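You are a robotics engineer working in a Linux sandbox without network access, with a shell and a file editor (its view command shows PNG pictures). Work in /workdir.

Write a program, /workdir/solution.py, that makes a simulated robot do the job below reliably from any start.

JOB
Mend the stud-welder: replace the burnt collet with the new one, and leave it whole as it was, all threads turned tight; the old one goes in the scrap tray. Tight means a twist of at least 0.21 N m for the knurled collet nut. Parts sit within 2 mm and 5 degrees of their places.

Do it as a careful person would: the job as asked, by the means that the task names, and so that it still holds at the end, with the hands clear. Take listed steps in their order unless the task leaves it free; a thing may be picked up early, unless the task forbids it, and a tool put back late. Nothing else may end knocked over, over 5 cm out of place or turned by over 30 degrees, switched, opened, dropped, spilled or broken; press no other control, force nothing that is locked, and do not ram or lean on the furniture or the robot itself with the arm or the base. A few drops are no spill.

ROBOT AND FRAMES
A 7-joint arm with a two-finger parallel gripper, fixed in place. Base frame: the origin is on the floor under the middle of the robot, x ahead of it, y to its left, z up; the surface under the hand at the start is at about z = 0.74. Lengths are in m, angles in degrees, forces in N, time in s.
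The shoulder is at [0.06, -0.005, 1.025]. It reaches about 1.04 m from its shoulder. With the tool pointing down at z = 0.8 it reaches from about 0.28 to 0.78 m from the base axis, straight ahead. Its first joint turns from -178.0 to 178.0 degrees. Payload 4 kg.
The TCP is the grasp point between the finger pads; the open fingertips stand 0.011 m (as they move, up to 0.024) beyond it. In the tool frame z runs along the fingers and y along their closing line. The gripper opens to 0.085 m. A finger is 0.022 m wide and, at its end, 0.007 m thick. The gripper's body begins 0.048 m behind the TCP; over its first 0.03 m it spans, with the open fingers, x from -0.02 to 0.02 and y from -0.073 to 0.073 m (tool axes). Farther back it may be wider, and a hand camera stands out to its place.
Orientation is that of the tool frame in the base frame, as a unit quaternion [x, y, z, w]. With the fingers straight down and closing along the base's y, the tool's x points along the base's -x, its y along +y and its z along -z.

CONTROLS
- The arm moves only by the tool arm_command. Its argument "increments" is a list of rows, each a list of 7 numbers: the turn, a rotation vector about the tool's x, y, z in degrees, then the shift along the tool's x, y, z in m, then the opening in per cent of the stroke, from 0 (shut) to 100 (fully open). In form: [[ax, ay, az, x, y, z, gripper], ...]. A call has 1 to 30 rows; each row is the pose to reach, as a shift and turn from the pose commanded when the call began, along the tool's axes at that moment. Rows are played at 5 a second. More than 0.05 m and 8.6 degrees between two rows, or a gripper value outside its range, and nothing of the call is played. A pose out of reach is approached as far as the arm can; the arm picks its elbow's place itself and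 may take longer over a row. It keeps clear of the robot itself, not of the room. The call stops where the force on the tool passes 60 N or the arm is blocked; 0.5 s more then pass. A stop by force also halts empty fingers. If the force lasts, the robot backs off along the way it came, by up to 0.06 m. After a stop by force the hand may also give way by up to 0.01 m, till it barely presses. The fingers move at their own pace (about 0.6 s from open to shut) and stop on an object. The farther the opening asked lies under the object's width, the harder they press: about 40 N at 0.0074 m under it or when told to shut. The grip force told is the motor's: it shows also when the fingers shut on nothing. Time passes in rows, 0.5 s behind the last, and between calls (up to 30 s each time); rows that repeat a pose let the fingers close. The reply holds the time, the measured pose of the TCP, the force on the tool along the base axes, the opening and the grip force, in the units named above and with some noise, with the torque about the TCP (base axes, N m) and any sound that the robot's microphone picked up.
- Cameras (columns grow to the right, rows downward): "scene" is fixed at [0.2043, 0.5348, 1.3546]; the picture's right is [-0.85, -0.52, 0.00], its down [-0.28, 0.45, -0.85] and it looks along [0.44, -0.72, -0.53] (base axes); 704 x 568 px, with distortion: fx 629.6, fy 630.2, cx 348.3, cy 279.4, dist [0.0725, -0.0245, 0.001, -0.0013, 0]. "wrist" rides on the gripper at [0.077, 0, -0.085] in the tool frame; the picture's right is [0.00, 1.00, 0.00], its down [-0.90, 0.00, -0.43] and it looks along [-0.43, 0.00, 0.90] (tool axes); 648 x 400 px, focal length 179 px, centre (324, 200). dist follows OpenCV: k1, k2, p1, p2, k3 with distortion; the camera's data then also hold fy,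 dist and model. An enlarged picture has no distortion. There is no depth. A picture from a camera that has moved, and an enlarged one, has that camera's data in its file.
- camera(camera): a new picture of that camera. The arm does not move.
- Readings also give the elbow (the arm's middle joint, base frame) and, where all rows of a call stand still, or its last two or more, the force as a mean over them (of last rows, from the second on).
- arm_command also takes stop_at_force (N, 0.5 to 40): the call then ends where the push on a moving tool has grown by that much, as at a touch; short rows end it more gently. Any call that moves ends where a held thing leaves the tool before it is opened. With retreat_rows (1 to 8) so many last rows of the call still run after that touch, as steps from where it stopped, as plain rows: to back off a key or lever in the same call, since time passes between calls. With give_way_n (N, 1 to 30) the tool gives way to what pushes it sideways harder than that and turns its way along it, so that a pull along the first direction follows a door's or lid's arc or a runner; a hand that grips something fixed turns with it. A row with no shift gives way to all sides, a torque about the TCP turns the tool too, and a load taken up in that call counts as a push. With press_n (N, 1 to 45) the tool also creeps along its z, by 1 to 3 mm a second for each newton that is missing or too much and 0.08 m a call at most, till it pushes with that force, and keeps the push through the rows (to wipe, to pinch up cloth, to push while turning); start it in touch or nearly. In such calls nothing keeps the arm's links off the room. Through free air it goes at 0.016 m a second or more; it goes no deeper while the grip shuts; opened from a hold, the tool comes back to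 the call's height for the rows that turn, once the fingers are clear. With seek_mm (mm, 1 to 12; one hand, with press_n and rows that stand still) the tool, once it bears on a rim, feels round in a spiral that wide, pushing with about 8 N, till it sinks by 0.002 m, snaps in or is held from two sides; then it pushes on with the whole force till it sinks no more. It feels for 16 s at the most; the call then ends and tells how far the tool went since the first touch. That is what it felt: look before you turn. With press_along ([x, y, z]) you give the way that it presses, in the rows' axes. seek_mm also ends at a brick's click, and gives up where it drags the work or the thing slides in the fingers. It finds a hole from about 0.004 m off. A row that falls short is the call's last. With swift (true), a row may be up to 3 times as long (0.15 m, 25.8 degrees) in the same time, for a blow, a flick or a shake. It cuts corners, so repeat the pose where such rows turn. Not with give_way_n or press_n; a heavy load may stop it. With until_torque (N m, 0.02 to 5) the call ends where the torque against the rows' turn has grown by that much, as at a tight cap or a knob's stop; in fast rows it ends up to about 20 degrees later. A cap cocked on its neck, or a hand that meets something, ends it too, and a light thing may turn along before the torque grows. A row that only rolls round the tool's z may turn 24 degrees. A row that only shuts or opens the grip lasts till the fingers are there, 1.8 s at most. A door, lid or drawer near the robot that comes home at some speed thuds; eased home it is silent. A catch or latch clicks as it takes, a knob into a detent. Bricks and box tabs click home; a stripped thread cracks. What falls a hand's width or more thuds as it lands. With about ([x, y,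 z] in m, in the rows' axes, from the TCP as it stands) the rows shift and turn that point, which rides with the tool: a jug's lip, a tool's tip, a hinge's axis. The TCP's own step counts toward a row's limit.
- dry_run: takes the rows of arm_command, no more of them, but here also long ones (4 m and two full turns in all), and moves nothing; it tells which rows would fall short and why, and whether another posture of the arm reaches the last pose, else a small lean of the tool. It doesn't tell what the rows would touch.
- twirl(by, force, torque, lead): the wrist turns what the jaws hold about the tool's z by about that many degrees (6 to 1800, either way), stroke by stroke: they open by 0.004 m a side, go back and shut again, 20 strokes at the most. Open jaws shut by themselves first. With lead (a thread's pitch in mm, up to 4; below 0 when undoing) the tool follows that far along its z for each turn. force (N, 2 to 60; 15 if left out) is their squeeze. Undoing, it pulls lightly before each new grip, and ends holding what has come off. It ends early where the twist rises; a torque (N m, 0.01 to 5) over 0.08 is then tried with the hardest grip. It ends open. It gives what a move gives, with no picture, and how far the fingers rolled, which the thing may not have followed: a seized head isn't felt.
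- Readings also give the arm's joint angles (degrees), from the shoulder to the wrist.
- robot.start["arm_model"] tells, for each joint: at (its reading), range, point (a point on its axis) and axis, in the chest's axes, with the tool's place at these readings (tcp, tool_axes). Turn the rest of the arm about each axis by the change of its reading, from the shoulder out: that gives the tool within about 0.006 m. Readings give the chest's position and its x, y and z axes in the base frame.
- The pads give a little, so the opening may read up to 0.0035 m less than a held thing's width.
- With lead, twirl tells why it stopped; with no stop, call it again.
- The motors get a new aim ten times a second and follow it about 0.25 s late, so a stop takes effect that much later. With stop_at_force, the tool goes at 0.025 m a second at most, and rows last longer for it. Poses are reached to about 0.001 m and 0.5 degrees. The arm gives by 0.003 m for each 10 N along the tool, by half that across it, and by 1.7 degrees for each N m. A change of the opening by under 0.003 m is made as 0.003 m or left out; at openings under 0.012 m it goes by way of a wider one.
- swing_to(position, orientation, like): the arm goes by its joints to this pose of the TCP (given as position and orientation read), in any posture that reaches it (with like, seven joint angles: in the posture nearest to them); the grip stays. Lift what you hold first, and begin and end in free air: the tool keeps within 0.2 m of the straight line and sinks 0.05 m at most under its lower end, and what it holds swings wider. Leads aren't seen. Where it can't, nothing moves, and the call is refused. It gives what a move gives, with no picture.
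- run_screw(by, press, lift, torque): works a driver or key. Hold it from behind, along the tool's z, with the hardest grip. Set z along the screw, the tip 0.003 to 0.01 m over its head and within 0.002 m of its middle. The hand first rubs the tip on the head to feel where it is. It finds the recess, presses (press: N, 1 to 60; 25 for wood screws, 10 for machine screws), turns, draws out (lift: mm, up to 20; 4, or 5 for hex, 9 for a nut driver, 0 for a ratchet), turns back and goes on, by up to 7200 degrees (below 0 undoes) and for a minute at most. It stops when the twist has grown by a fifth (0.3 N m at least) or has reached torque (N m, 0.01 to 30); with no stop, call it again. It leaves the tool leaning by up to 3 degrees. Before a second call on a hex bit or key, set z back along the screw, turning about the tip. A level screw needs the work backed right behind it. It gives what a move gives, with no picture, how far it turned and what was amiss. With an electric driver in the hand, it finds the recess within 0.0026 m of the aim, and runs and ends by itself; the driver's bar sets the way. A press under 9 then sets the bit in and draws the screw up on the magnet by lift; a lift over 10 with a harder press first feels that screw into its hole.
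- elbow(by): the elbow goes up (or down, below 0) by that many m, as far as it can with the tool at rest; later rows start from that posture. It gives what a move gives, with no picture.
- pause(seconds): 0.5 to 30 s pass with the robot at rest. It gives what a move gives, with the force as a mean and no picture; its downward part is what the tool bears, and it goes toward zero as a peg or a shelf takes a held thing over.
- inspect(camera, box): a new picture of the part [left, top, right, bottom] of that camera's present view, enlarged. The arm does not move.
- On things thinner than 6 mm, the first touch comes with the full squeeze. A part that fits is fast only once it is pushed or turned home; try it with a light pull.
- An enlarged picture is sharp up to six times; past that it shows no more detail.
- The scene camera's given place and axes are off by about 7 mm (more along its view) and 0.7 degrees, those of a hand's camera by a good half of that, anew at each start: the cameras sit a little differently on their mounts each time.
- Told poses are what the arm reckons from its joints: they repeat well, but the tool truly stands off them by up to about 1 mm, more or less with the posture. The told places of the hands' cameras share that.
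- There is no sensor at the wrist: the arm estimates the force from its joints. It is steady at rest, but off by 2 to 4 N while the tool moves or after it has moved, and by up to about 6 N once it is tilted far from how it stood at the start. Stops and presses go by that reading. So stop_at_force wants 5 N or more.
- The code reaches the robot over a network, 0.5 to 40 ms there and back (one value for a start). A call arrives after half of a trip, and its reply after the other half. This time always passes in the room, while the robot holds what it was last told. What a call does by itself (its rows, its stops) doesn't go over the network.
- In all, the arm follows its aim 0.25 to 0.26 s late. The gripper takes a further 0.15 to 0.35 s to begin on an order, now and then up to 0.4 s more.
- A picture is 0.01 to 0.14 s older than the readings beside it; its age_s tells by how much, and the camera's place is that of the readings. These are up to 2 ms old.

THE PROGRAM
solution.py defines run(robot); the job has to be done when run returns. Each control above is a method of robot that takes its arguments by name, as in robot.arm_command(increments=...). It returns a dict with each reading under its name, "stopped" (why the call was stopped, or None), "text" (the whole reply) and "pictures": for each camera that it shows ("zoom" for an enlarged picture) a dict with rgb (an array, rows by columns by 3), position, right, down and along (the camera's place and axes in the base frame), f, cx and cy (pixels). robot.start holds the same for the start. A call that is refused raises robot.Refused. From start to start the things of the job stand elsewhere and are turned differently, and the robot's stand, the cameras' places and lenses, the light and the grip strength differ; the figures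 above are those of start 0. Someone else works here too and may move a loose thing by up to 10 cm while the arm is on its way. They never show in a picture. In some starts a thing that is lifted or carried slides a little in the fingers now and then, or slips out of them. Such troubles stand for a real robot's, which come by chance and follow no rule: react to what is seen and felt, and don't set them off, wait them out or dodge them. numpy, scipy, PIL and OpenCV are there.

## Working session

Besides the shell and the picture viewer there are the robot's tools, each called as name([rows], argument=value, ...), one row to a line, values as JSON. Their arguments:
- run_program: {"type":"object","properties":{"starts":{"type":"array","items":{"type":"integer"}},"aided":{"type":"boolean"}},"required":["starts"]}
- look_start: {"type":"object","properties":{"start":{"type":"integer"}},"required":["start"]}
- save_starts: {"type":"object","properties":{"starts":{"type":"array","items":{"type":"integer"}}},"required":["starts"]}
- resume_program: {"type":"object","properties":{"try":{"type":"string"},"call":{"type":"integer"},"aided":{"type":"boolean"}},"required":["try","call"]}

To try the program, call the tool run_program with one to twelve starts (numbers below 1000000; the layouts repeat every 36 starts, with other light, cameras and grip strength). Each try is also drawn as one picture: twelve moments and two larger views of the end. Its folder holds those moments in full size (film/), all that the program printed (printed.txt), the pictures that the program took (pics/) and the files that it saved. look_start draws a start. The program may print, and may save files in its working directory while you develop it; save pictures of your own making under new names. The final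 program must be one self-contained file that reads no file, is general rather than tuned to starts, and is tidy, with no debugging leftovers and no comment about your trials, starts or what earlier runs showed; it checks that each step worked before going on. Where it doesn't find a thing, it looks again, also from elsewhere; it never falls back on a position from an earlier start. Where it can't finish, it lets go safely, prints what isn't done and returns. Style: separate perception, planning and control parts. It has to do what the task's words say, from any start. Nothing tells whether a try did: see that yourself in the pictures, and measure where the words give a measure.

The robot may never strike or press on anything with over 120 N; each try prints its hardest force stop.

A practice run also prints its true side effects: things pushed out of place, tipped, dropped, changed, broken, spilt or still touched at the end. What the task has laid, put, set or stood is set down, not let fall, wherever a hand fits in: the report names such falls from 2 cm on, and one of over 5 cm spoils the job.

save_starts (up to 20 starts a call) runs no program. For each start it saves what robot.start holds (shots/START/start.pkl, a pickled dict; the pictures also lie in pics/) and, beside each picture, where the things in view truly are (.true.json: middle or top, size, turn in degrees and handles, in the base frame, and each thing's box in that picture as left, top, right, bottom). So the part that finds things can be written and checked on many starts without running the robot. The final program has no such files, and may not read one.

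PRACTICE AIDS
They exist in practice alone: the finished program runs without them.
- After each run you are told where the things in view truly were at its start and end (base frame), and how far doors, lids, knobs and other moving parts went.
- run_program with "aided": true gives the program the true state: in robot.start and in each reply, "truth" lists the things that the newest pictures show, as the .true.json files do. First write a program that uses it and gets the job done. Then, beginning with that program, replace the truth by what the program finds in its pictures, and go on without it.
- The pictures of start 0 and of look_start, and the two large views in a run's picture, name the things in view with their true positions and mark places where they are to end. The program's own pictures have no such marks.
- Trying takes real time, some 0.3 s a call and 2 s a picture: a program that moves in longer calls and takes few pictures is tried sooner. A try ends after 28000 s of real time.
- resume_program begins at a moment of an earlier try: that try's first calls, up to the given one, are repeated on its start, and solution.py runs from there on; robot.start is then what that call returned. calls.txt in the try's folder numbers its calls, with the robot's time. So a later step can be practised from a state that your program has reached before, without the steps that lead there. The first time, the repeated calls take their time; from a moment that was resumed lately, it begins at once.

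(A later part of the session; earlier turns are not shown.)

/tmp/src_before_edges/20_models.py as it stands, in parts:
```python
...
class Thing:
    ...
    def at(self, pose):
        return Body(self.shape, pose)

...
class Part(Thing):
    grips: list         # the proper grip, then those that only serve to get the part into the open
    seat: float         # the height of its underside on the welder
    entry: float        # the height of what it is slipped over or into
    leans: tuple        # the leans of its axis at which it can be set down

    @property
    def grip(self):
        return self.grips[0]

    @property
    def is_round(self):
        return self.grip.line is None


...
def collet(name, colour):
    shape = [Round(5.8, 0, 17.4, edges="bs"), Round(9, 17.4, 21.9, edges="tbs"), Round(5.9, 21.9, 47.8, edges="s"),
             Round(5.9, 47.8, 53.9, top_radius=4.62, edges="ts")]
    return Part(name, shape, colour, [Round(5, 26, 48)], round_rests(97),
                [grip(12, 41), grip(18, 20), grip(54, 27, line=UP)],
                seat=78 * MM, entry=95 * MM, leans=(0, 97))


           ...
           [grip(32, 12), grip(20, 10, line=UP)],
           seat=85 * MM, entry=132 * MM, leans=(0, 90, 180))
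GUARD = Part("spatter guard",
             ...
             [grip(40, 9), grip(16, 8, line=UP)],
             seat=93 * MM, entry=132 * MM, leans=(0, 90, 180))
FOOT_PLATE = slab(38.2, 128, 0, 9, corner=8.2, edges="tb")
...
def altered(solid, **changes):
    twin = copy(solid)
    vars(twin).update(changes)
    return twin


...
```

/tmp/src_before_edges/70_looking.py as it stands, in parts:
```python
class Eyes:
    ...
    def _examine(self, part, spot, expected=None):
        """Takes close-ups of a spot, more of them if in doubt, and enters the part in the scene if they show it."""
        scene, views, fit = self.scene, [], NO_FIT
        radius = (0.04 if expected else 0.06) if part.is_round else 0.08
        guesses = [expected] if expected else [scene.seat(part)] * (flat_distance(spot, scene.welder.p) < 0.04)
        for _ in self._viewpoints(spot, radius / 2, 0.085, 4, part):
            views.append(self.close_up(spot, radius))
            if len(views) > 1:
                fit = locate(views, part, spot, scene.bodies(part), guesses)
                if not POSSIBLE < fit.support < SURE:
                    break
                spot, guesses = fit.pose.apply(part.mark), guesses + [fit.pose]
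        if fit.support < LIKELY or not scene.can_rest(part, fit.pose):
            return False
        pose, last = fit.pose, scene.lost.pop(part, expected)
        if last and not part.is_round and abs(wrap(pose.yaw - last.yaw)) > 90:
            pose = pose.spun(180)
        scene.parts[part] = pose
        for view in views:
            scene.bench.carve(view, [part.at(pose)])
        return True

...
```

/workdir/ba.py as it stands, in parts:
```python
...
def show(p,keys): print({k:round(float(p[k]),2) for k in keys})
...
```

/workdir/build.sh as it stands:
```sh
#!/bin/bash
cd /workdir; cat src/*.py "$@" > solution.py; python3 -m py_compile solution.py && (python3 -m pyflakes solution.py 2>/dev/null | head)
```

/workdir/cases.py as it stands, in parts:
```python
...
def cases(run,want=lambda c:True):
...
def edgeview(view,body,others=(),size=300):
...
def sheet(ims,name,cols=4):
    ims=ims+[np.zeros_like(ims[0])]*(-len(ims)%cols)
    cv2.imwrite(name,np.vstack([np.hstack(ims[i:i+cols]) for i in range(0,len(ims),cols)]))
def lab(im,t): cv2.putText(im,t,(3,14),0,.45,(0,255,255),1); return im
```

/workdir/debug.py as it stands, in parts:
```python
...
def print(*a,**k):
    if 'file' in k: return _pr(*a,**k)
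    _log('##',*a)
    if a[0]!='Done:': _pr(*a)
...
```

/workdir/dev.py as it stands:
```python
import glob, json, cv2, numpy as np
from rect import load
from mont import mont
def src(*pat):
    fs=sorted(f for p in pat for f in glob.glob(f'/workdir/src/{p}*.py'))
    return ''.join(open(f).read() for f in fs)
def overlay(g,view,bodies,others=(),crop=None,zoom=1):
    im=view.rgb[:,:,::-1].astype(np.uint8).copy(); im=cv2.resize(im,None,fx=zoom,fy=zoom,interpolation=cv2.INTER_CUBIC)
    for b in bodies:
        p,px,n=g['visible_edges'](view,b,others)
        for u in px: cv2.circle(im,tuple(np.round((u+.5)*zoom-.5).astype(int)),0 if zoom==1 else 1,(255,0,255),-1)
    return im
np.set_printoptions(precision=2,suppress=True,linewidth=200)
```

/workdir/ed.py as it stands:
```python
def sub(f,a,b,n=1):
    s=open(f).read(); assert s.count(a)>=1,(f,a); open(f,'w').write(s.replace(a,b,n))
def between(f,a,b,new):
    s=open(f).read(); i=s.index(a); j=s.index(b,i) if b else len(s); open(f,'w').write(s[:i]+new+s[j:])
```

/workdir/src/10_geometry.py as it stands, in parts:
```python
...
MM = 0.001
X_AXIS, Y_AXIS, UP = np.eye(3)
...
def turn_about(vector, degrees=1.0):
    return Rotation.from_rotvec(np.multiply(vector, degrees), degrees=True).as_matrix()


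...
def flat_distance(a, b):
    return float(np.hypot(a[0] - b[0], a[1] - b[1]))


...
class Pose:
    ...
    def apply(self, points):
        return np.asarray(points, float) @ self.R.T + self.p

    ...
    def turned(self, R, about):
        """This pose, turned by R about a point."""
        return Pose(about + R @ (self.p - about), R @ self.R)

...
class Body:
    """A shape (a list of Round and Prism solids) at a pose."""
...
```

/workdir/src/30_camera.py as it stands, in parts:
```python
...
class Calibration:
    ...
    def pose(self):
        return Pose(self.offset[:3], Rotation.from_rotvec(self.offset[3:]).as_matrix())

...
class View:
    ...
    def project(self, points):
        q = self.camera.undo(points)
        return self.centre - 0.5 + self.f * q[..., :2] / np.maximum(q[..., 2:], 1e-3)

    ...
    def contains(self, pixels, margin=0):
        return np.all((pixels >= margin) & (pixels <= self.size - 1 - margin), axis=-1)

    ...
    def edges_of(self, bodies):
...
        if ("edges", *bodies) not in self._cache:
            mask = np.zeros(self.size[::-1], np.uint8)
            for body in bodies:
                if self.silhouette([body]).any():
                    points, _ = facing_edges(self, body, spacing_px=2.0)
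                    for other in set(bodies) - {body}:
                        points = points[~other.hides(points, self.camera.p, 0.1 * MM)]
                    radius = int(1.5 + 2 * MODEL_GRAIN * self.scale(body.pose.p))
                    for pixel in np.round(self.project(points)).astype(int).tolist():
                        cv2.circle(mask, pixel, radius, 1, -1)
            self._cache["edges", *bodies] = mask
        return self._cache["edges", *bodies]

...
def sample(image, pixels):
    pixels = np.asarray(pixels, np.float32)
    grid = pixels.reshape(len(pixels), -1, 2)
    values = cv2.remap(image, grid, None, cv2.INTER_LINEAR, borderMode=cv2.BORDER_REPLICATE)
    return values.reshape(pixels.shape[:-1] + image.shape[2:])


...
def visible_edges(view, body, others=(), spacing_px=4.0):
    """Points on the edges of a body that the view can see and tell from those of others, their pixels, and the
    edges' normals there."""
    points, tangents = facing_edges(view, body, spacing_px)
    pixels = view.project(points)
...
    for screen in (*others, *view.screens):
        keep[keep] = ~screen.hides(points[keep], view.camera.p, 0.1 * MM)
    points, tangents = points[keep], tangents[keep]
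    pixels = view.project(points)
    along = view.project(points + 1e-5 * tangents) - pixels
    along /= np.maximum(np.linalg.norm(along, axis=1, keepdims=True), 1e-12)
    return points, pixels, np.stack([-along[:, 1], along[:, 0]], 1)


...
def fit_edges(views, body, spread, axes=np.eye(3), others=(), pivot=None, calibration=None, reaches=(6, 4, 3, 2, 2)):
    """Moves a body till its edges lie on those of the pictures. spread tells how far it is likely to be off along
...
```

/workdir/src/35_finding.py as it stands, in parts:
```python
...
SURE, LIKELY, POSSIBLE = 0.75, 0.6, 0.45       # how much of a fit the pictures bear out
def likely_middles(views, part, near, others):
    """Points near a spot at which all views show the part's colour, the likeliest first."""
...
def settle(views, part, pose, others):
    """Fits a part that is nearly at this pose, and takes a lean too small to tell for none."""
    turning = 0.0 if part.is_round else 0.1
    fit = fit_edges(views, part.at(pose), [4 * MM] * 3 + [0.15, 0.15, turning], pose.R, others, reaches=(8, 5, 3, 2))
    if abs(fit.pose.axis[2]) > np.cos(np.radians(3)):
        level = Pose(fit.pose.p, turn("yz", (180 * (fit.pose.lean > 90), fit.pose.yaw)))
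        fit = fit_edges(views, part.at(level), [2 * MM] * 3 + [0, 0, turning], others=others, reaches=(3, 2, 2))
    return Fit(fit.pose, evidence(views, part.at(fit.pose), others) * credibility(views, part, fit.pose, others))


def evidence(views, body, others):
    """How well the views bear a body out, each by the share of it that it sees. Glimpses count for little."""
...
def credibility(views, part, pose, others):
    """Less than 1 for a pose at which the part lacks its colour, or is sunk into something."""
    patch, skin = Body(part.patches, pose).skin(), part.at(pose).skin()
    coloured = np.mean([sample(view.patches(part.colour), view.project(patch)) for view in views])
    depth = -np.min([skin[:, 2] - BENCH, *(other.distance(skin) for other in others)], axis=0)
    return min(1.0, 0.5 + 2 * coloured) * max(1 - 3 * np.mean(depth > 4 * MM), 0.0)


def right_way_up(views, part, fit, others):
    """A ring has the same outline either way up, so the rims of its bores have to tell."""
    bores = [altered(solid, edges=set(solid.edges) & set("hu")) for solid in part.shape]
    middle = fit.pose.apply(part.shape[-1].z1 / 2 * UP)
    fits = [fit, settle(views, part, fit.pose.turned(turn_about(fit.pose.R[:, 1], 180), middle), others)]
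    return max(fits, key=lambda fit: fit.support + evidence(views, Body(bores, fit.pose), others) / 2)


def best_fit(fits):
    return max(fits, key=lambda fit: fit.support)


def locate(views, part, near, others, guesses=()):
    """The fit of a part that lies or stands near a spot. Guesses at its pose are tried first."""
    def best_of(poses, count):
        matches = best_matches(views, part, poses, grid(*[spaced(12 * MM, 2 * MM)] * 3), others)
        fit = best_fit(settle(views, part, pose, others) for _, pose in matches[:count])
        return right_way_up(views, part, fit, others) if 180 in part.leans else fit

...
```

```bash
cd /workdir && cat > /tmp/e6.py <<'EOF'
from ed import *
f='src/30_camera.py'
sub(f,"""    pixels = view.project(points)
    keep = view.contains(pixels, 3) & (sample(view.edges_of(others), pixels) == 0)
""","""    pixels = np.round(view.project(points)).astype(int)
    keep = view.contains(pixels, 3)
    keep[keep] = ~view.edges_of(others)[pixels[keep, 1], pixels[keep, 0]]
""")
sub(f,'''"""1 along the edges that these bodies show, 0 elsewhere."""''','''"""A mask of the edges that these bodies show."""''')
sub(f,'''self._cache["edges", *bodies] = mask\n''','''self._cache["edges", *bodies] = mask > 0\n''')
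f='src/20_models.py'
sub(f,"""    leans: tuple        # the leans of its axis at which it can be set down
""","""    leans: tuple        # the leans of its axis at which it can be set down
    waist: float = None     # the height about which it looks much the same either way up, if it does
""")
sub(f,"leans=(0, 97))","leans=(0, 97), waist=19.7 * MM)")
sub(f,"""seat=85 * MM, entry=132 * MM, leans=(0, 90, 180))""","""seat=85 * MM, entry=132 * MM, leans=(0, 90, 180), waist=10 * MM)""")
sub(f,"""seat=93 * MM, entry=132 * MM, leans=(0, 90, 180))""","""seat=93 * MM, entry=132 * MM, leans=(0, 90, 180), waist=7.9 * MM)""")
f='src/35_finding.py'
between(f,"def right_way_up","def best_fit",'''def right_way_up(views, part, fit, others):
    """The better of a fit and its reverse. A ring has the same outline either way up, so its bores have to tell."""
    bores = [altered(solid, edges=set(solid.edges) & set("hu")) for solid in part.shape if solid.bore]
    reverse = fit.pose.turned(turn_about(fit.pose.R[:, 1], 180), fit.pose.apply(part.waist * UP))
    return max(fit, settle(views, part, reverse, others),
               key=lambda fit: fit.support + (evidence(views, Body(bores, fit.pose), others) / 2 if bores else 0))


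''')
sub(f,"if 180 in part.leans else fit","if part.waist else fit")
f='src/70_looking.py'
sub(f,"""                if not POSSIBLE < fit.support < SURE:
                    break
""","""                if fit.support < POSSIBLE or fit.support > SURE and flat_distance(fit.pose.p, spot) < radius:
                    break
""")
EOF
python3 /tmp/e6.py; cat > /tmp/c.py <<'EOF'
exec(open('/workdir/cases.py').read())
ims=[]
for c in cases('032_start88',lambda c:c['kind']=='locate' and c['n'] in(264,425,386)):
    fit=locate(c['views'],c['part'],c['near'],c['others'],[c['pose']])
    print(c['n'],fit.support,fit.pose.lean,fit.pose.p,c['near'])
    for v in c['views']:
        ims.append(lab(cv2.resize(overlay(globals(),v,[c['part'].at(fit.pose)],c['others']),(486,300)),str(c['n'])))
sheet(ims,'v/c.png',4)
EOF
rm -f v/*; python3 /tmp/c.py
```

```text
264 0.898977263620382 101.4492524880915 [ 0.58 -0.24  0.75] [ 0.64 -0.23  0.85]
386 0.18896987637993098 0.0 [ 0.64 -0.23  0.8 ] [ 0.63 -0.23  0.82]
425 0.3688184762890955 86.81052624511089 [ 0.6  -0.25  0.77] [ 0.59 -0.26  0.75]
```

View /workdir/v/c.png

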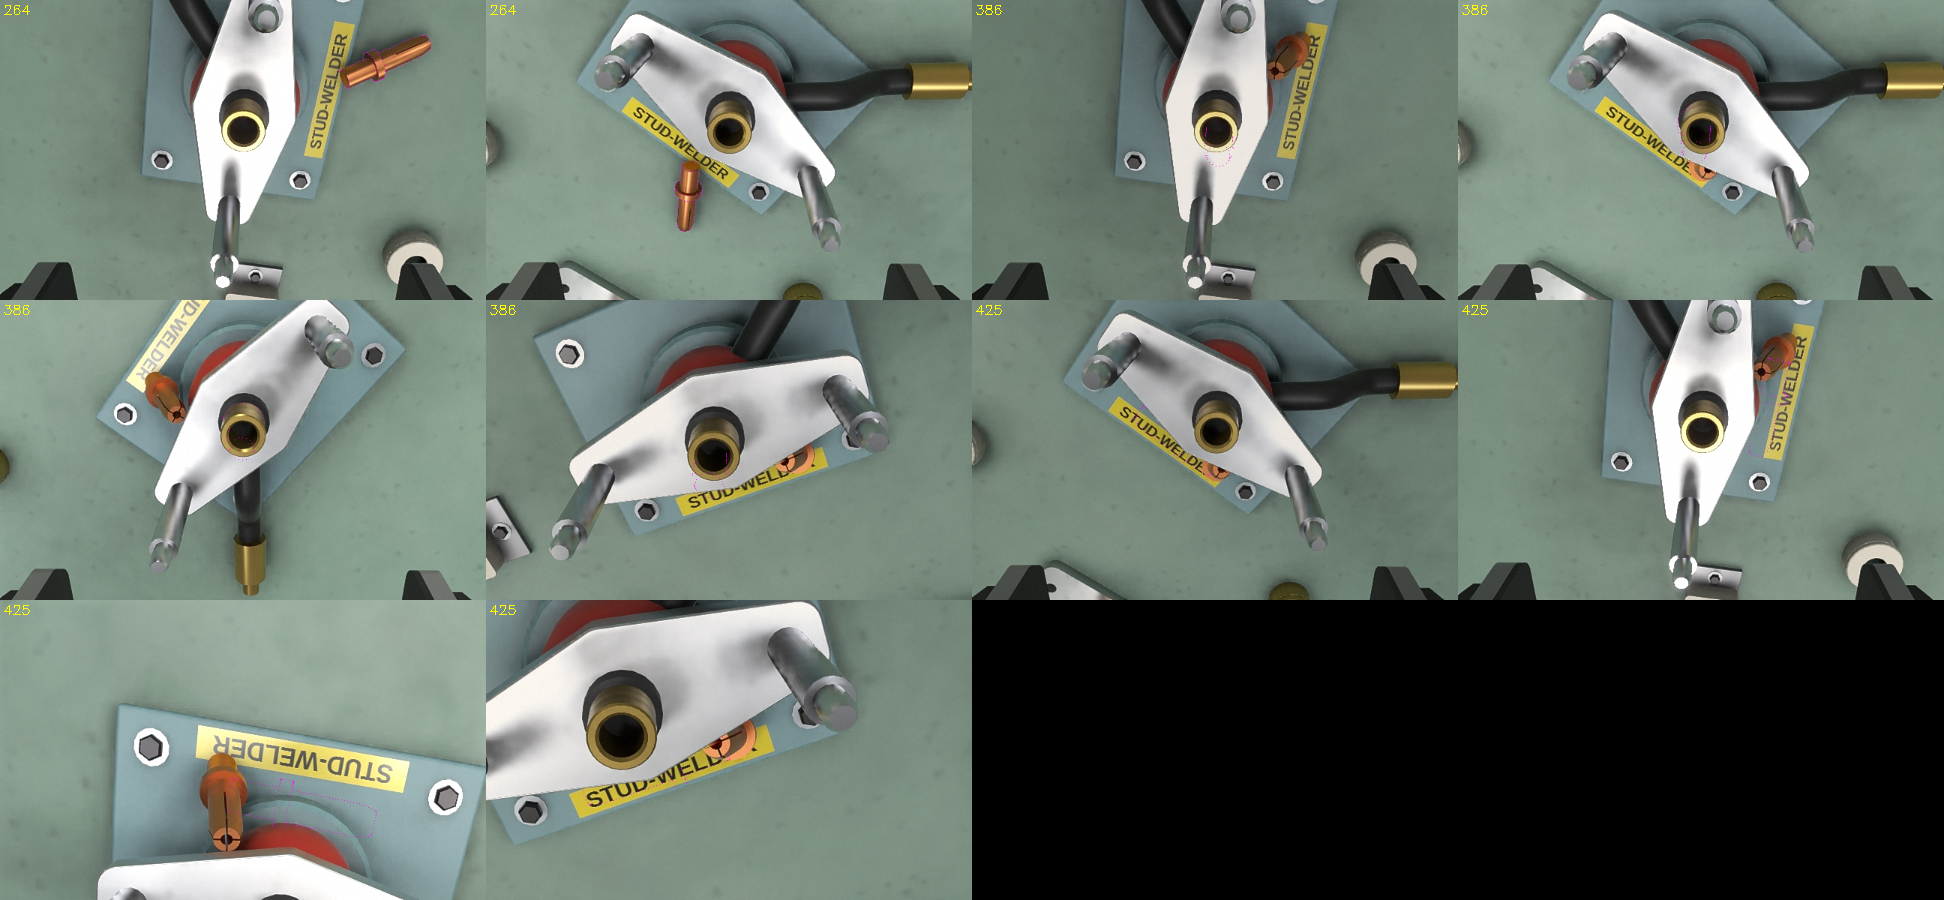

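```bash
cd /workdir && python3 - <<'EOF'
from ed import *
sub('src/70_looking.py',"if fit.support < POSSIBLE or fit.support > SURE and flat_distance(fit.pose.p, spot) < radius:","if not POSSIBLE < fit.support < SURE:")
EOF
export OMP_NUM_THREADS=1; (timeout 570 python3 ev_loc.py 032_start91 027_start40 027_start42 027_start44 028_start78 028_start73 032_start86 031_start85 > /tmp/a.txt 2>&1 &) ; timeout 560 python3 ev_loc.py 028_start75 027_start1 027_start41 027_start45 032_start87 032_start89 028_start84 > /tmp/b.txt 2>&1; while pgrep -f ev_loc.py >/dev/null; do sleep 2; done; cat /tmp/a.txt /tmp/b.txt > /tmp/all.txt; wc -l /tmp/all.txt; echo good lowest; grep " good " /tmp/all.txt | sort -k7 -n | head -10; echo bad highest; grep " bad " /tmp/all.txt | sort -k7 -nr | head -10; echo missed; grep "there bad" /tmp/all.txt | head -30; grep -v "^0" /tmp/all.txt | head -5
```

```text
403 /tmp/all.txt
good lowest
027_start40 706 3 spatter_guard there good 0.39 err 1.2 lean 0 0 2.0s
027_start40 340 3 spatter_guard there good 0.47 err 0.7 lean 0 0 3.7s
028_start75 229 2 spatter_guard there good 0.65 err 0.4 lean 90 90 4.8s
028_start75 233 3 spatter_guard there good 0.65 err 0.4 lean 90 90 6.7s
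028_start75 237 4 spatter_guard there good 0.65 err 0.5 lean 90 90 9.1s
032_start86 586 4 new_collet there good 0.66 err 0.7 lean 96 97 7.3s
027_start44 179 2 new_collet there good 0.67 err 1.1 lean 0 0 2.3s
028_start73 239 2 gun_foot there good 0.67 err 1.4 lean 92 90 8.7s
027_start40 219 3 collet_nut there good 0.68 err 1.4 lean 0 0 4.6s
027_start40 223 4 collet_nut there good 0.68 err 1.5 lean 0 0 5.7s
bad highest
028_start78 616 2 spatter_guard absent bad 0.65 err 1239.7 lean 88 180 2.7s
032_start89 234 2 new_collet there bad 0.64 err 14.7 lean 83 97 3.3s
027_start40 456 2 spatter_guard absent bad 0.62 err 228.0 lean 117 0 3.1s
027_start40 394 2 spatter_guard absent bad 0.60 err 368.5 lean 90 0 2.7s
028_start78 452 2 spatter_guard absent bad 0.59 err 1124.7 lean 88 180 3.0s
028_start78 276 2 spatter_guard absent bad 0.59 err 1129.0 lean 88 180 2.6s
027_start40 836 2 spatter_guard absent bad 0.55 err 250.5 lean 82 0 3.2s
028_start73 329 3 gun_foot there bad 0.52 err 4.0 lean 109 119 7.3s
027_start40 357 3 spatter_guard absent bad 0.52 err 298.2 lean 100 0 5.9s
027_start40 613 2 spatter_guard absent bad 0.51 err 184.7 lean 86 0 3.0s
missed
027_start40 318 2 spatter_guard there bad 0.01 err 51.9 lean 92 0 1.8s
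027_start40 321 3 spatter_guard there bad 0.21 err 30.2 lean 21 0 3.4s
027_start40 474 4 spatter_guard there bad 0.00 err 999.0 lean None 0 0.1s
027_start40 502 2 spatter_guard there bad 0.00 err 999.0 lean None 0 1.2s
027_start40 682 4 spatter_guard there bad 0.00 err 999.0 lean None 0 0.1s
027_start40 702 2 spatter_guard there bad 0.15 err 41.2 lean 93 0 2.4s
028_start73 319 2 gun_foot there bad 0.47 err 12.0 lean 87 119 8.2s
028_start73 326 2 gun_foot there bad 0.41 err 12.9 lean 83 119 8.2s
028_start73 329 3 gun_foot there bad 0.52 err 4.0 lean 109 119 7.3s
032_start89 234 2 new_collet there bad 0.64 err 14.7 lean 83 97 3.3s
```

```bash
cd /workdir && cat > /tmp/c.py <<'EOF'
exec(open('/workdir/cases.py').read())
ims=[]
for run,ns in (('027_start40',(706,340,318,219)),('032_start89',(234,)),('027_start44',(179,)),('028_start78',(616,))):
  for c in cases(run,lambda c:c['kind']=='locate' and c['n'] in ns and len(c['views'])>1):
    fit=locate(c['views'],c['part'],c['near'],c['others'],[c['pose']] if c['pose'] else [])
    print(run,c['n'],'%.2f was %.2f'%(fit.support,c['support']),fit.pose.lean,fit.pose.p,c['near'], 'ev %.2f cred %.2f'%(evidence(c['views'],c['part'].at(fit.pose),c['others']),credibility(c['views'],c['part'],fit.pose,c['others'])))
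    for v in c['views']:
        ims.append(lab(edgeview(v,c['part'].at(fit.pose),c['others'],250),str(c['n'])))
sheet(ims,'v/c.png',6)
EOF
rm -f v/*; python3 /tmp/c.py
```

```text
027_start40 219 0.68 was 0.61 0.0 [0.5  0.08 0.74] [0.5  0.08 0.75] ev 0.68 cred 1.00
027_start40 318 0.01 was 0.67 91.95517917554405 [ 0.62 -0.06  0.8 ] [ 0.63 -0.06  0.81] ev 0.08 cred 0.14
027_start40 340 0.15 was 0.45 112.44505534608177 [ 0.62 -0.03  0.77] [ 0.65 -0.05  0.81] ev 0.15 cred 1.00
027_start40 706 0.06 was 0.21 88.84874873223947 [ 0.64 -0.06  0.78] [ 0.64 -0.06  0.77] ev 0.12 cred 0.47
032_start89 234 0.64 was 0.87 83.13771001994746 [0.46 0.08 0.75] [0.47 0.08 0.78] ev 0.64 cred 1.00
027_start44 179 0.67 was 0.66 0.0 [0.65 0.06 0.74] [0.65 0.06 0.78] ev 0.67 cred 1.00
028_start78 616 0.65 was 0.70 87.53772465171932 [0.21 0.27 0.77] [0.23 0.21 0.75] ev 0.65 cred 1.00
```

View /workdir/v/c.png

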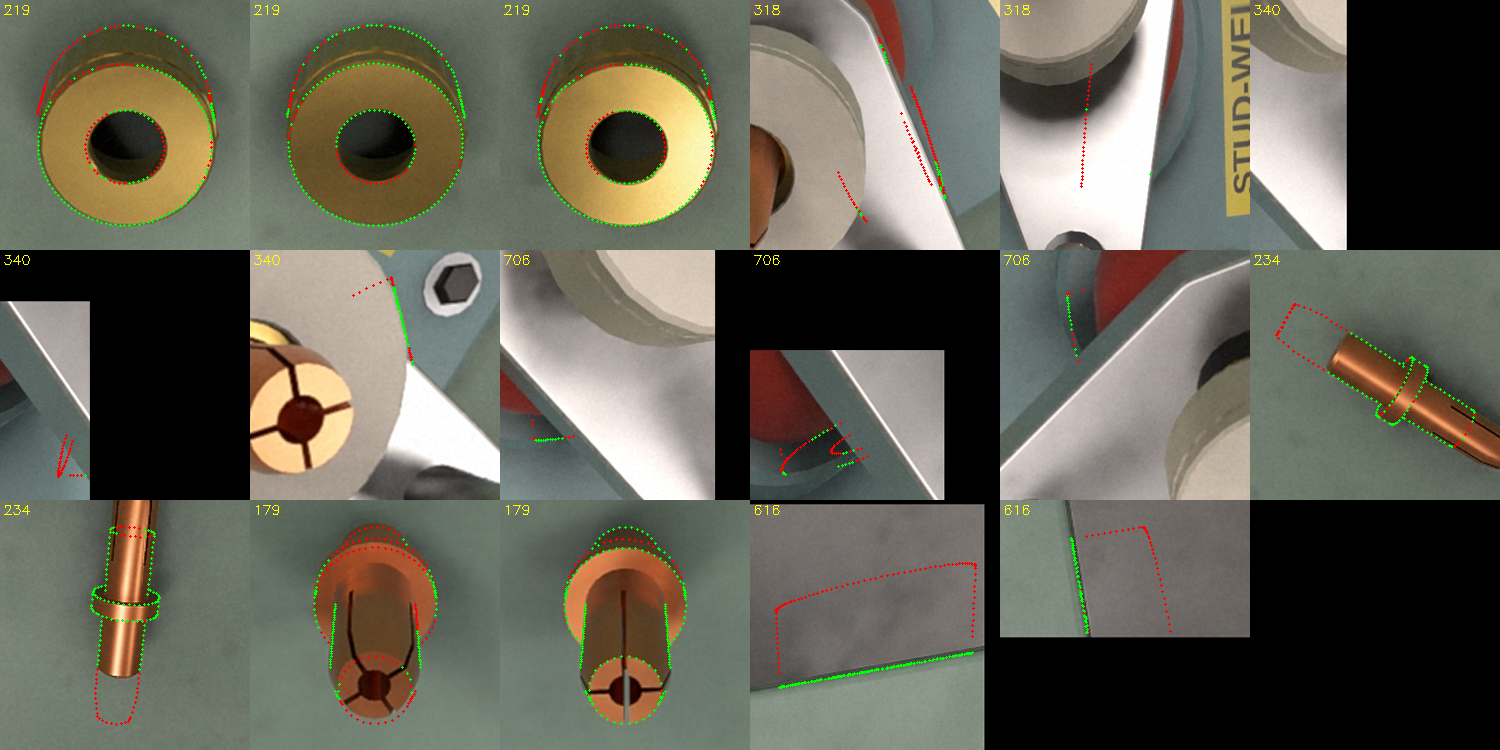

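```bash
cd /workdir && cat > /tmp/c.py <<'EOF'
exec(open('/workdir/cases.py').read())
for c in cases('032_start89',lambda c:c['kind']=='locate' and c['n']==234):
    part=c['part'];V=c['views'];O=c['others']
    fit=locate(V,part,c['near'],O,[c['pose']] if c['pose'] else [])
    rev=fit.pose.turned(turn_about(fit.pose.R[:, 1], 180), fit.pose.apply(part.waist * UP))
    s=settle(V,part,rev,O); print(fit.support,s.support,rev.p*1000,s.pose.p*1000,c['result'].p*1000,rev.axis,s.pose.axis,c['result'].axis, fit.pose.R@fit.pose.R.T)
    print(evidence(V,part.at(s.pose),O),credibility(V,part,s.pose,O))
EOF
python3 /tmp/c.py; sed -n '/^def right_way_up/,/^def locate_again/p' src/35_finding.py
```

```text
0.6444976250848915 0.8694283554762036 [440.64 110.42 750.87] [440.66 110.37 750.67] [440.6  110.35 750.49] [ 0.59 -0.79 -0.12] [ 0.59 -0.8  -0.12] [ 0.6  -0.8  -0.11] [[ 1. -0.  0.]
 [-0.  1. -0.]
 [ 0. -0.  1.]]
0.8694283554762036 1.0
def right_way_up(views, part, fit, others):
    """The better of a fit and its reverse. A ring has the same outline either way up, so its bores have to tell."""
    bores = [altered(solid, edges=set(solid.edges) & set("hu")) for solid in part.shape if solid.bore]
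    reverse = fit.pose.turned(turn_about(fit.pose.R[:, 1], 180), fit.pose.apply(part.waist * UP))
    return max(fit, settle(views, part, reverse, others),
               key=lambda fit: fit.support + (evidence(views, Body(bores, fit.pose), others) / 2 if bores else 0))


def best_fit(fits):
    return max(fits, key=lambda fit: fit.support)


def locate(views, part, near, others, guesses=()):
    """The fit of a part that lies or stands near a spot. Guesses at its pose are tried first."""
    def best_of(poses, count):
        matches = best_matches(views, part, poses, grid(*[spaced(12 * MM, 2 * MM)] * 3), others)
        fit = best_fit(settle(views, part, pose, others) for _, pose in matches[:count])
        return right_way_up(views, part, fit, others) if part.waist else fit

    best = best_of(guesses, len(guesses)) if guesses else NO_FIT
    for middle in islice(likely_middles(views, part, near, others), 3):
        if best.support > SURE:
            break
        fit = best_of([Pose(middle - R @ part.mark, R) for R in part.rests], 5)
        if fit.support < SURE:
            leans = [turn_about(turn("z", yaw)[0], lean) for lean in (14, 28) for yaw in range(0, 360, 45)]
            fit = best_fit([fit, best_of([fit.pose.turned(R, fit.pose.apply(part.mark)) for R in leans], 4)])
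        best = best_fit([best, fit])
    return best


def locate_again(view, part, pose, others):
```

```bash
cd /workdir && grep -n "waist" src/*.py; sed -n '/^def collet/,/^NEW_COL/p' src/20_models.py
```

```text
src/20_models.py:41:    waist: float = None     # the height about which it looks much the same either way up, if it does
src/20_models.py:65:                seat=78 * MM, entry=95 * MM, leans=(0, 97), waist=19.7 * MM)
src/20_models.py:73:           seat=85 * MM, entry=132 * MM, leans=(0, 90, 180), waist=10 * MM)
src/20_models.py:78:             seat=93 * MM, entry=132 * MM, leans=(0, 90, 180), waist=7.9 * MM)
src/35_finding.py:163:    reverse = fit.pose.turned(turn_about(fit.pose.R[:, 1], 180), fit.pose.apply(part.waist * UP))
src/35_finding.py:177:        return right_way_up(views, part, fit, others) if part.waist else fit
def collet(name, colour):
    shape = [Round(5.8, 0, 17.4, edges="bs"), Round(9, 17.4, 21.9, edges="tbs"), Round(5.9, 21.9, 47.8, edges="s"),
             Round(5.9, 47.8, 53.9, top_radius=4.62, edges="ts")]
    return Part(name, shape, colour, [Round(5, 26, 48)], round_rests(97),
                [grip(12, 41), grip(18, 20), grip(54, 27, line=UP)],
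                seat=78 * MM, entry=95 * MM, leans=(0, 97), waist=19.7 * MM)


NEW_COLLET, BURNT_COLLET = collet("new collet", "warm"), collet("burnt collet", "dark")
```

```bash
cd /workdir && cat > /tmp/c.py <<'EOF'
exec(open('/workdir/cases.py').read())
_s=settle
def settle(v,p,pose,o):
    r=_s(v,p,pose,o); print('settle',pose.p*1000,pose.axis,'->',r.pose.p*1000,r.pose.axis,'%.2f'%r.support); return r
for c in cases('032_start89',lambda c:c['kind']=='locate' and c['n']==234):
    part=c['part'];V=c['views'];O=c['others']
    print(c['pose'],list(islice(likely_middles(V,part,c['near'],O),3)))
    fit=locate(V,part,c['near'],O,[c['pose']] if c['pose'] else [])
EOF
python3 /tmp/c.py
```

```text
None [array([0.45, 0.09, 0.75]), array([0.47, 0.07, 0.75]), array([0.46, 0.09, 0.77])]
settle [444.3  113.69 750.51] [ 0.5  -0.86 -0.12] -> [444.34 112.98 749.89] [ 0.51 -0.85 -0.1 ] 0.50
settle [436.69 107.85 750.51] [ 0.7  -0.7  -0.12] -> [439.59 109.49 750.19] [ 0.64 -0.76 -0.11] 0.58
settle [474.63  67.91 742.51] [-0.7   0.7  -0.12] -> [473.98  67.37 743.04] [-0.68  0.72 -0.11] 0.13
settle [471.02  66.08 744.51] [-0.5   0.86 -0.12] -> [470.84  65.62 743.66] [-0.49  0.87 -0.06] 0.29
settle [450.66  91.88 701.  ] [0. 0. 1.] -> [449.24  93.2  699.08] [0. 0. 1.] 0.00
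settle [464.93  79.62 745.98] [-0.64  0.76  0.11] -> [464.07  79.1  746.16] [-0.59  0.79  0.12] 0.64
settle [472.49  67.1  745.62] [-0.61  0.79 -0.03] -> [472.43  67.78 743.38] [-0.59  0.79  0.14] 0.54
settle [471.43  68.45 745.56] [-0.58  0.81  0.08] -> [472.4   67.87 743.43] [-0.59  0.79  0.15] 0.54
settle [472.94  67.97 739.03] [-0.62  0.77  0.15] -> [472.36  67.8  743.01] [-0.59  0.79  0.15] 0.54
settle [472.07  67.11 749.09] [-0.59  0.79 -0.12] -> [471.83  66.93 749.02] [-0.57  0.81 -0.08] 0.37
settle [449.1   99.03 748.98] [ 0.59 -0.79 -0.15] -> [449.15  98.85 748.51] [ 0.59 -0.79 -0.15] 0.32
settle [444.3  113.69 750.51] [ 0.5  -0.86 -0.12] -> [444.34 112.98 749.89] [ 0.51 -0.85 -0.1 ] 0.50
settle [436.69 107.85 750.51] [ 0.7  -0.7  -0.12] -> [439.59 109.49 750.19] [ 0.64 -0.76 -0.11] 0.58
settle [488.63  53.91 746.51] [-0.7   0.7  -0.12] -> [487.79  53.92 745.95] [-0.68  0.73 -0.03] 0.32
settle [464.66  77.88 701.  ] [0. 0. 1.] -> [464.87  79.93 700.62] [0. 0. 1.] 0.00
settle [466.66  75.88 775.  ] [ 0.  0. -1.] -> [466.35  75.81 776.14] [-0. -0. -1.] 0.09
settle [464.93  79.62 745.98] [-0.64  0.76  0.11] -> [464.07  79.1  746.16] [-0.59  0.79  0.12] 0.64
settle [472.49  67.1  745.62] [-0.61  0.79 -0.03] -> [472.43  67.78 743.38] [-0.59  0.79  0.14] 0.54
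settle [471.43  68.45 745.56] [-0.58  0.81  0.08] -> [472.4   67.87 743.43] [-0.59  0.79  0.15] 0.54
settle [472.94  67.97 739.03] [-0.62  0.77  0.15] -> [472.36  67.8  743.01] [-0.59  0.79  0.15] 0.54
settle [472.07  67.11 749.09] [-0.59  0.79 -0.12] -> [471.83  66.93 749.02] [-0.57  0.81 -0.08] 0.37
settle [449.1   99.03 748.98] [ 0.59 -0.79 -0.15] -> [449.15  98.85 748.51] [ 0.59 -0.79 -0.15] 0.32
settle [482.63  69.91 766.51] [-0.7   0.7  -0.12] -> [481.86  69.53 765.34] [-0.69  0.7  -0.16] 0.29
settle [473.02  62.08 766.51] [-0.5   0.86 -0.12] -> [473.29  62.57 767.63] [-0.49  0.85 -0.18] 0.28
settle [446.3  115.69 766.51] [ 0.5  -0.86 -0.12] -> [445.14 115.03 765.08] [ 0.53 -0.85 -0.07] 0.29
settle [438.69 109.85 766.51] [ 0.7  -0.7  -0.12] -> [440.07 110.56 767.88] [ 0.67 -0.73 -0.16] 0.22
settle [452.66  95.88 727.  ] [0. 0. 1.] -> [451.42  95.51 725.92] [0. 0. 1.] 0.21
settle [454.66  97.3  758.95] [ 0.69 -0.7   0.16] -> [454.5   96.47 757.86] [ 0.7  -0.68  0.2 ] 0.28
settle [474.84  70.51 757.07] [-0.66  0.73 -0.15] -> [474.19  70.68 754.26] [-0.65  0.75 -0.12] 0.39
settle [475.86  70.85 746.85] [-0.69  0.72  0.01] -> [476.36  70.77 747.08] [-0.68  0.73  0.05] 0.43
settle [473.9   67.57 752.46] [-0.64  0.76 -0.14] -> [472.79  67.99 745.81] [-0.61  0.79  0.06] 0.47
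settle [468.85  78.54 773.77] [-0.56  0.57 -0.61] -> [469.18  78.41 773.86] [-0.55  0.57 -0.61] 0.34
settle [448.83  99.16 748.28] [ 0.61 -0.79 -0.06] -> [449.06  98.84 748.14] [ 0.59 -0.79 -0.14] 0.34
```

```bash
cd /workdir && python3 - <<'EOF'
from ed import *
f='src/35_finding.py'
sub(f,"""        fit = best_fit(settle(views, part, pose, others) for _, pose in matches[:count])
""","""        fit = best_fit(settle(views, part, pose, others) for _, pose in matches[:count])
        fit = best_fit([fit, settle(views, part, fit.pose, others)])
""")
sub(f,"""    fit = fit_edges(views, part.at(pose), [4 * MM] * 3 + [0.15, 0.15, turning], pose.R, others, reaches=(8, 5, 3, 2))
""","""    spread = [4 * MM] * 3 + [0.15, 0.15, turning]
    fit = fit_edges(views, part.at(pose), spread, pose.R, others, reaches=(12, 8, 5, 3, 2))
""")
EOF
cp /tmp/all.txt /tmp/all0.txt
cat > evall.sh <<'EOF'
export OMP_NUM_THREADS=1; cd /workdir
python3 ev_loc.py 032_start91 027_start42 027_start44 028_start73 032_start86 031_start85 032_start88 > /tmp/a.txt 2>&1 &
python3 ev_loc.py 028_start75 027_start1 027_start41 027_start45 032_start87 032_start89 028_start84 032_start90 > /tmp/b.txt 2>&1; wait
cat /tmp/a.txt /tmp/b.txt > /tmp/all.txt; wc -l /tmp/all.txt; echo good lowest; grep " good " /tmp/all.txt | sort -k7 -n | head -10; echo bad highest; grep " bad " /tmp/all.txt | sort -k7 -nr | head -10; echo missed; grep "there bad" /tmp/all.txt | head -30; grep -v "^0" /tmp/all.txt | head -5
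EOF
bash evall.sh
```

```text
351 /tmp/all.txt
good lowest
028_start75 229 2 spatter_guard there good 0.65 err 0.4 lean 90 90 5.4s
028_start75 233 3 spatter_guard there good 0.65 err 0.4 lean 90 90 7.7s
028_start75 237 4 spatter_guard there good 0.65 err 0.5 lean 90 90 10.1s
032_start90 540 2 new_collet there good 0.65 err 0.9 lean 0 0 2.8s
032_start86 579 2 new_collet there good 0.67 err 1.6 lean 96 97 4.6s
032_start86 586 4 new_collet there good 0.67 err 0.7 lean 97 97 8.4s
027_start44 179 2 new_collet there good 0.69 err 1.1 lean 0 0 2.5s
027_start42 182 3 burnt_collet there good 0.70 err 1.2 lean 97 97 4.7s
027_start42 185 4 burnt_collet there good 0.70 err 1.3 lean 97 97 3.3s
032_start86 382 3 new_collet there good 0.70 err 1.2 lean 97 96 6.1s
bad highest
032_start88 419 2 new_collet there bad 0.78 err 10.7 lean 14 22 2.7s
032_start88 380 2 new_collet there bad 0.64 err 13.2 lean 25 22 2.5s
028_start73 329 3 gun_foot there bad 0.52 err 4.0 lean 109 119 6.8s
032_start91 532 2 new_collet absent bad 0.50 err 166.9 lean 172 97 3.4s
032_start89 404 2 new_collet absent bad 0.50 err 153.4 lean 19 97 2.7s
032_start88 383 3 new_collet there bad 0.50 err 7.7 lean 23 22 3.9s
028_start84 429 2 spatter_guard absent bad 0.49 err 1143.1 lean 79 0 3.3s
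032_start90 480 2 new_collet absent bad 0.47 err 157.9 lean 10 97 2.8s
028_start84 174 2 spatter_guard absent bad 0.45 err 1014.1 lean 93 0 1.2s
032_start90 267 2 new_collet absent bad 0.44 err 117.5 lean 101 97 2.2s
missed
028_start73 319 2 gun_foot there bad 0.38 err 15.5 lean 102 119 7.1s
028_start73 326 2 gun_foot there bad 0.43 err 14.3 lean 83 119 6.8s
028_start73 329 3 gun_foot there bad 0.52 err 4.0 lean 109 119 6.8s
032_start88 380 2 new_collet there bad 0.64 err 13.2 lean 25 22 2.5s
032_start88 383 3 new_collet there bad 0.50 err 7.7 lean 23 22 3.9s
032_start88 386 4 new_collet there bad 0.21 err 69.7 lean 0 22 0.4s
032_start88 419 2 new_collet there bad 0.78 err 10.7 lean 14 22 2.7s
032_start88 425 4 new_collet there bad 0.34 err 28.6 lean 90 22 3.8s
```

```bash
cd /workdir && ./build.sh debug.py
```

```text
(no output)
```

run_program(starts=[40,120,121,122,123,124,125,126,127,116], aided=true)

```text
start 40: the program ran to its end; ended at 635 s after 314 calls; force stops 0; side effects: none; picture: runs/033_start40/film.png
truly, at the start (base frame, m): new collet middle [0.572, 0.003, 0.767], turned -33.0 degrees; white spatter guard middle [0.64, -0.08, 0.841], turned -90.0 degrees; knurled collet nut middle [0.64, -0.08, 0.835], turned -90.0 degrees; gun foot middle [0.64, -0.08, 0.876], turned -90.0 degrees; scrap top [0.64, 0.31, 0.744], turned -90.0 degrees
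truly, at the end (base frame, m): new collet middle [0.64, -0.081, 0.845], turned -139.0 degrees; white spatter guard middle [0.64, -0.081, 0.841], turned -90.0 degrees; knurled collet nut middle [0.64, -0.08, 0.835], turned 152.0 degrees; gun foot middle [0.64, -0.08, 0.876], turned -90.0 degrees; burnt collet middle [0.642, 0.309, 0.771], turned -109.0 degrees; scrap top [0.64, 0.31, 0.744], turned -90.0 degrees

start 120: the program ran to its end; ended at 641 s after 316 calls; force stops 0; side effects: none; picture: runs/033_start120/film.png
truly, at the start (base frame, m): new collet middle [0.44, -0.67, 0.767], turned -60.0 degrees; white spatter guard middle [0.255, -0.58, 0.841], turned -135.0 degrees; gun foot middle [0.255, -0.58, 0.876], turned -135.0 degrees; scrap top [0.53, -0.304, 0.744], turned -135.0 degrees
truly, at the end (base frame, m): new collet middle [0.254, -0.58, 0.845], turned -150.0 degrees; white spatter guard middle [0.254, -0.58, 0.841], turned 105.0 degrees; gun foot middle [0.255, -0.58, 0.876], turned -135.0 degrees; burnt collet middle [0.53, -0.304, 0.771], turned -95.0 degrees; scrap top [0.53, -0.304, 0.744], turned -135.0 degrees

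start 121: the program ran to its end; ended at 618 s after 309 calls; force stops 0; side effects: none; picture: runs/033_start121/film.png
truly, at the start (base frame, m): new collet middle [0.651, 0.035, 0.767], turned -92.0 degrees; white spatter guard middle [0.59, -0.18, 0.841], turned -90.0 degrees; knurled collet nut middle [0.59, -0.18, 0.835], turned -90.0 degrees; gun foot middle [0.59, -0.18, 0.876], turned -90.0 degrees; scrap top [0.59, 0.21, 0.744], turned -90.0 degrees
truly, at the end (base frame, m): new collet middle [0.59, -0.18, 0.845], turned -152.0 degrees; white spatter guard middle [0.59, -0.181, 0.841], turned -30.0 degrees; knurled collet nut middle [0.59, -0.18, 0.835], turned -144.0 degrees; gun foot middle [0.59, -0.18, 0.876], turned -90.0 degrees; burnt collet middle [0.591, 0.21, 0.771], turned -98.0 degrees; scrap top [0.59, 0.21, 0.744], turned -90.0 degrees

start 122: the program ran to its end; ended at 711 s after 348 calls; force stops 0; side effects: none; picture: runs/033_start122/film.png
truly, at the start (base frame, m): new collet middle [0.55, 0.128, 0.771], turned 130.0 degrees; white spatter guard middle [0.59, -0.13, 0.841], turned -90.0 degrees; knurled collet nut middle [0.59, -0.13, 0.835], turned -90.0 degrees; gun foot middle [0.59, -0.13, 0.876], turned -90.0 degrees; scrap top [0.59, 0.26, 0.744], turned -90.0 degrees
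truly, at the end (base frame, m): new collet middle [0.59, -0.13, 0.845], turned -79.0 degrees; white spatter guard middle [0.591, -0.13, 0.841], turned -90.0 degrees; knurled collet nut middle [0.59, -0.13, 0.835], turned -33.0 degrees; gun foot middle [0.59, -0.13, 0.876], turned -90.0 degrees; burnt collet middle [0.589, 0.26, 0.771], turned -85.0 degrees; scrap top [0.59, 0.26, 0.744], turned -90.0 degrees
Trying again, as the collet nut slipped out of the fingers

start 123: the program ran to its end; ended at 636 s after 312 calls; force stops 0; side effects: none; picture: runs/033_start123/film.png
truly, at the start (base frame, m): new collet middle [0.724, -0.269, 0.767], turned 132.0 degrees; white spatter guard middle [0.64, -0.28, 0.841], turned -90.0 degrees; knurled collet nut middle [0.64, -0.28, 0.835], turned -90.0 degrees; gun foot middle [0.64, -0.28, 0.876], turned -90.0 degrees; scrap top [0.64, 0.11, 0.744], turned -90.0 degrees
truly, at the end (base frame, m): new collet middle [0.64, -0.28, 0.845], turned 42.0 degrees; white spatter guard middle [0.64, -0.28, 0.841], turned -105.0 degrees; knurled collet nut middle [0.64, -0.28, 0.835], turned -157.0 degrees; gun foot middle [0.64, -0.28, 0.876], turned -90.0 degrees; burnt collet middle [0.641, 0.116, 0.771], turned -109.0 degrees; scrap top [0.64, 0.11, 0.744], turned -90.0 degrees

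start 124: the program ran to its end; ended at 616 s after 307 calls; force stops 0; side effects: none; picture: runs/033_start124/film.png
truly, at the start (base frame, m): new collet middle [0.577, -0.043, 0.767], turned -109.0 degrees; white spatter guard middle [0.64, -0.23, 0.841], turned -90.0 degrees; knurled collet nut middle [0.64, -0.23, 0.835], turned -90.0 degrees; gun foot middle [0.64, -0.23, 0.876], turned -90.0 degrees; scrap top [0.64, 0.16, 0.744], turned -90.0 degrees
truly, at the end (base frame, m): new collet middle [0.64, -0.23, 0.845], turned 161.0 degrees; white spatter guard middle [0.64, -0.231, 0.841], turned -105.0 degrees; gun foot middle [0.64, -0.23, 0.876], turned -90.0 degrees

start 125: the program ran to its end; ended at 642 s after 312 calls; force stops 0; side effects: none; picture: runs/033_start125/film.png
truly, at the start (base frame, m): new collet middle [0.747, 0.019, 0.767], turned -77.0 degrees; white spatter guard middle [0.64, -0.08, 0.841], turned -90.0 degrees; gun foot middle [0.64, -0.08, 0.876], turned -90.0 degrees; scrap top [0.64, 0.31, 0.744], turned -90.0 degrees; scrap tray middle [0.64, 0.31, 0.752], turned -90.0 degrees
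truly, at the end (base frame, m): new collet middle [0.64, -0.08, 0.845], turned -78.0 degrees; white spatter guard middle [0.64, -0.081, 0.841], turned -90.0 degrees; gun foot middle [0.64, -0.08, 0.876], turned -90.0 degrees

start 126: the program ran to its end; ended at 624 s after 305 calls; force stops 0; side effects: none; picture: runs/033_start126/film.png
truly, at the start (base frame, m): new collet middle [0.672, -0.032, 0.767], turned -2.0 degrees; white spatter guard middle [0.59, -0.18, 0.841], turned -90.0 degrees; gun foot middle [0.59, -0.18, 0.876], turned -90.0 degrees; scrap top [0.59, 0.21, 0.744], turned -90.0 degrees; scrap tray middle [0.59, 0.21, 0.752], turned -90.0 degrees
truly, at the end (base frame, m): new collet middle [0.59, -0.18, 0.845], turned -2.0 degrees; white spatter guard middle [0.59, -0.18, 0.841], turned -30.0 degrees; gun foot middle [0.59, -0.18, 0.876], turned -90.0 degrees

start 127: the program ran to its end; ended at 617 s after 306 calls; force stops 0; side effects: none; picture: runs/033_start127/film.png
truly, at the start (base frame, m): new collet middle [0.607, -0.143, 0.767], turned 102.0 degrees; white spatter guard middle [0.59, -0.28, 0.841], turned -90.0 degrees; gun foot middle [0.59, -0.28, 0.876], turned -90.0 degrees; scrap top [0.59, 0.11, 0.744], turned -90.0 degrees
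truly, at the end (base frame, m): new collet middle [0.59, -0.28, 0.845], turned 57.0 degrees; white spatter guard middle [0.59, -0.281, 0.841], turned -105.0 degrees; gun foot middle [0.59, -0.28, 0.876], turned -90.0 degrees; burnt collet middle [0.59, 0.115, 0.771], turned -108.0 degrees; scrap top [0.59, 0.11, 0.744], turned -90.0 degrees

start 116: the program ran to its end; ended at 681 s after 334 calls; force stops 0; side effects: none; picture: runs/033_start116/film.png
truly, at the start (base frame, m): new collet middle [0.648, 0.055, 0.767], turned 69.0 degrees; white spatter guard middle [0.59, -0.13, 0.841], turned -90.0 degrees; gun foot middle [0.59, -0.13, 0.876], turned -90.0 degrees; scrap top [0.59, 0.26, 0.744], turned -90.0 degrees
truly, at the end (base frame, m): new collet middle [0.59, -0.13, 0.845], turned 9.0 degrees; white spatter guard middle [0.59, -0.13, 0.841], turned -90.0 degrees; gun foot middle [0.59, -0.13, 0.876], turned -90.0 degrees; burnt collet middle [0.591, 0.26, 0.771], turned -94.0 degrees; scrap top [0.59, 0.26, 0.744], turned -90.0 degrees
Trying again, as the collet nut is no longer where it was
```

```bash
cd /workdir; grep -h "heard" runs/033*/log.txt | sed 's/^\[[^]]*\]//' | sort | uniq -c; grep "twirl" runs/033_start120/log.txt | cut -c1-150; for d in runs/033*; do echo $d $(grep -c twirl $d/log.txt) $(grep twirl $d/log.txt | tail -2 | sed 's/.*twirl//; s/[a-z ]*rose to the torque[^z]*/ T /' | tr '\n' '|'); done
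```

```text
     10     heard pop
     10     heard snap
      1     heard thud
[225  404]    twirl 100.0  z 853.0 [-0.6  4.   1.3]
[227  415]    twirl 100.0  z 853.7 [-1.2  3.1  0.7]
[229  426]    twirl 100.0  z 852.6 [-1.2  2.3  1.7]
[231  436]    twirl 100.0  z 854.0 [0.7 3.2 0.7]
[233  447]    twirl 100.0  z 852.6 [-0.5  2.6  0.4]
[235  458]    twirl 100.0  z 853.4 [2.7 1.5 0.1]
[237  469]    twirl 100.0  z 853.2 [-1.   1.2 -0.1]
[239  480]    twirl 100.0  z 853.6 [0.6 2.1 0. ]
[241  490]    twirl 100.0  z 852.5 [0.1 1.1 1.3]
[243  501]    twirl 100.0  z 853.7 [-2.6 -0.8  1.1]
[245  520]    twirl 67.0 t rose to the torque asked for z 853.3 [-1.6  3.1  1.1]
[247  535]    twirl 2.0 t rose to the torque asked for z 854.0 [-1.3  1.3  1. ]
runs/033_start116 13 2.0 T z 853.7 [-0.7 0.9 0.1]| 17.0 T z 853.7 [-0.9 -1.9 0.6]|
runs/033_start120 12 67.0 T z 853.3 [-1.6 3.1 1.1]| 2.0 T z 854.0 [-1.3 1.3 1. ]|
runs/033_start121 13 2.0 T z 853.5 [-0.5 4.1 -1.1]| 0.0 T z 853.5 [-0.5 1.4 0. ]|
runs/033_start122 12 67.0 T z 853.5 [-0.3 -0.2 -1.3]| 2.0 T z 853.9 [ 0.8 0.1 -0.6]|
runs/033_start123 12 67.0 T z 853.6 [ 0.4 2.7 -0.2]| 2.0 T z 853.9 [ 2.4 -0.4 -0.5]|
runs/033_start124 12 68.0 T z 852.9 [-2.6 -0.3 1.1]| 2.0 T z 853.2 [ 1.2 -2. 0.5]|
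runs/033_start125 14 1.0 T z 853.9 [-2.1 -0.2 0.1]| 1.0 T z 854.2 [-3.8 -0.2 0.5]|
runs/033_start126 12 87.0 T z 853.2 [-1. -0.5 -0.2]| 1.0 T z 853.7 [-0.9 -0.9 0.2]|
runs/033_start127 12 80.0 T z 853.2 [ 0.7 -1.9 -1.4]| 0.0 T z 853.6 [ 1.3 1. -1.5]|
runs/033_start40 12 87.0 T z 854.1 [-1.1 0. 1.7]| 1.0 T z 852.9 [-1.2 -1.5 1.5]|
```

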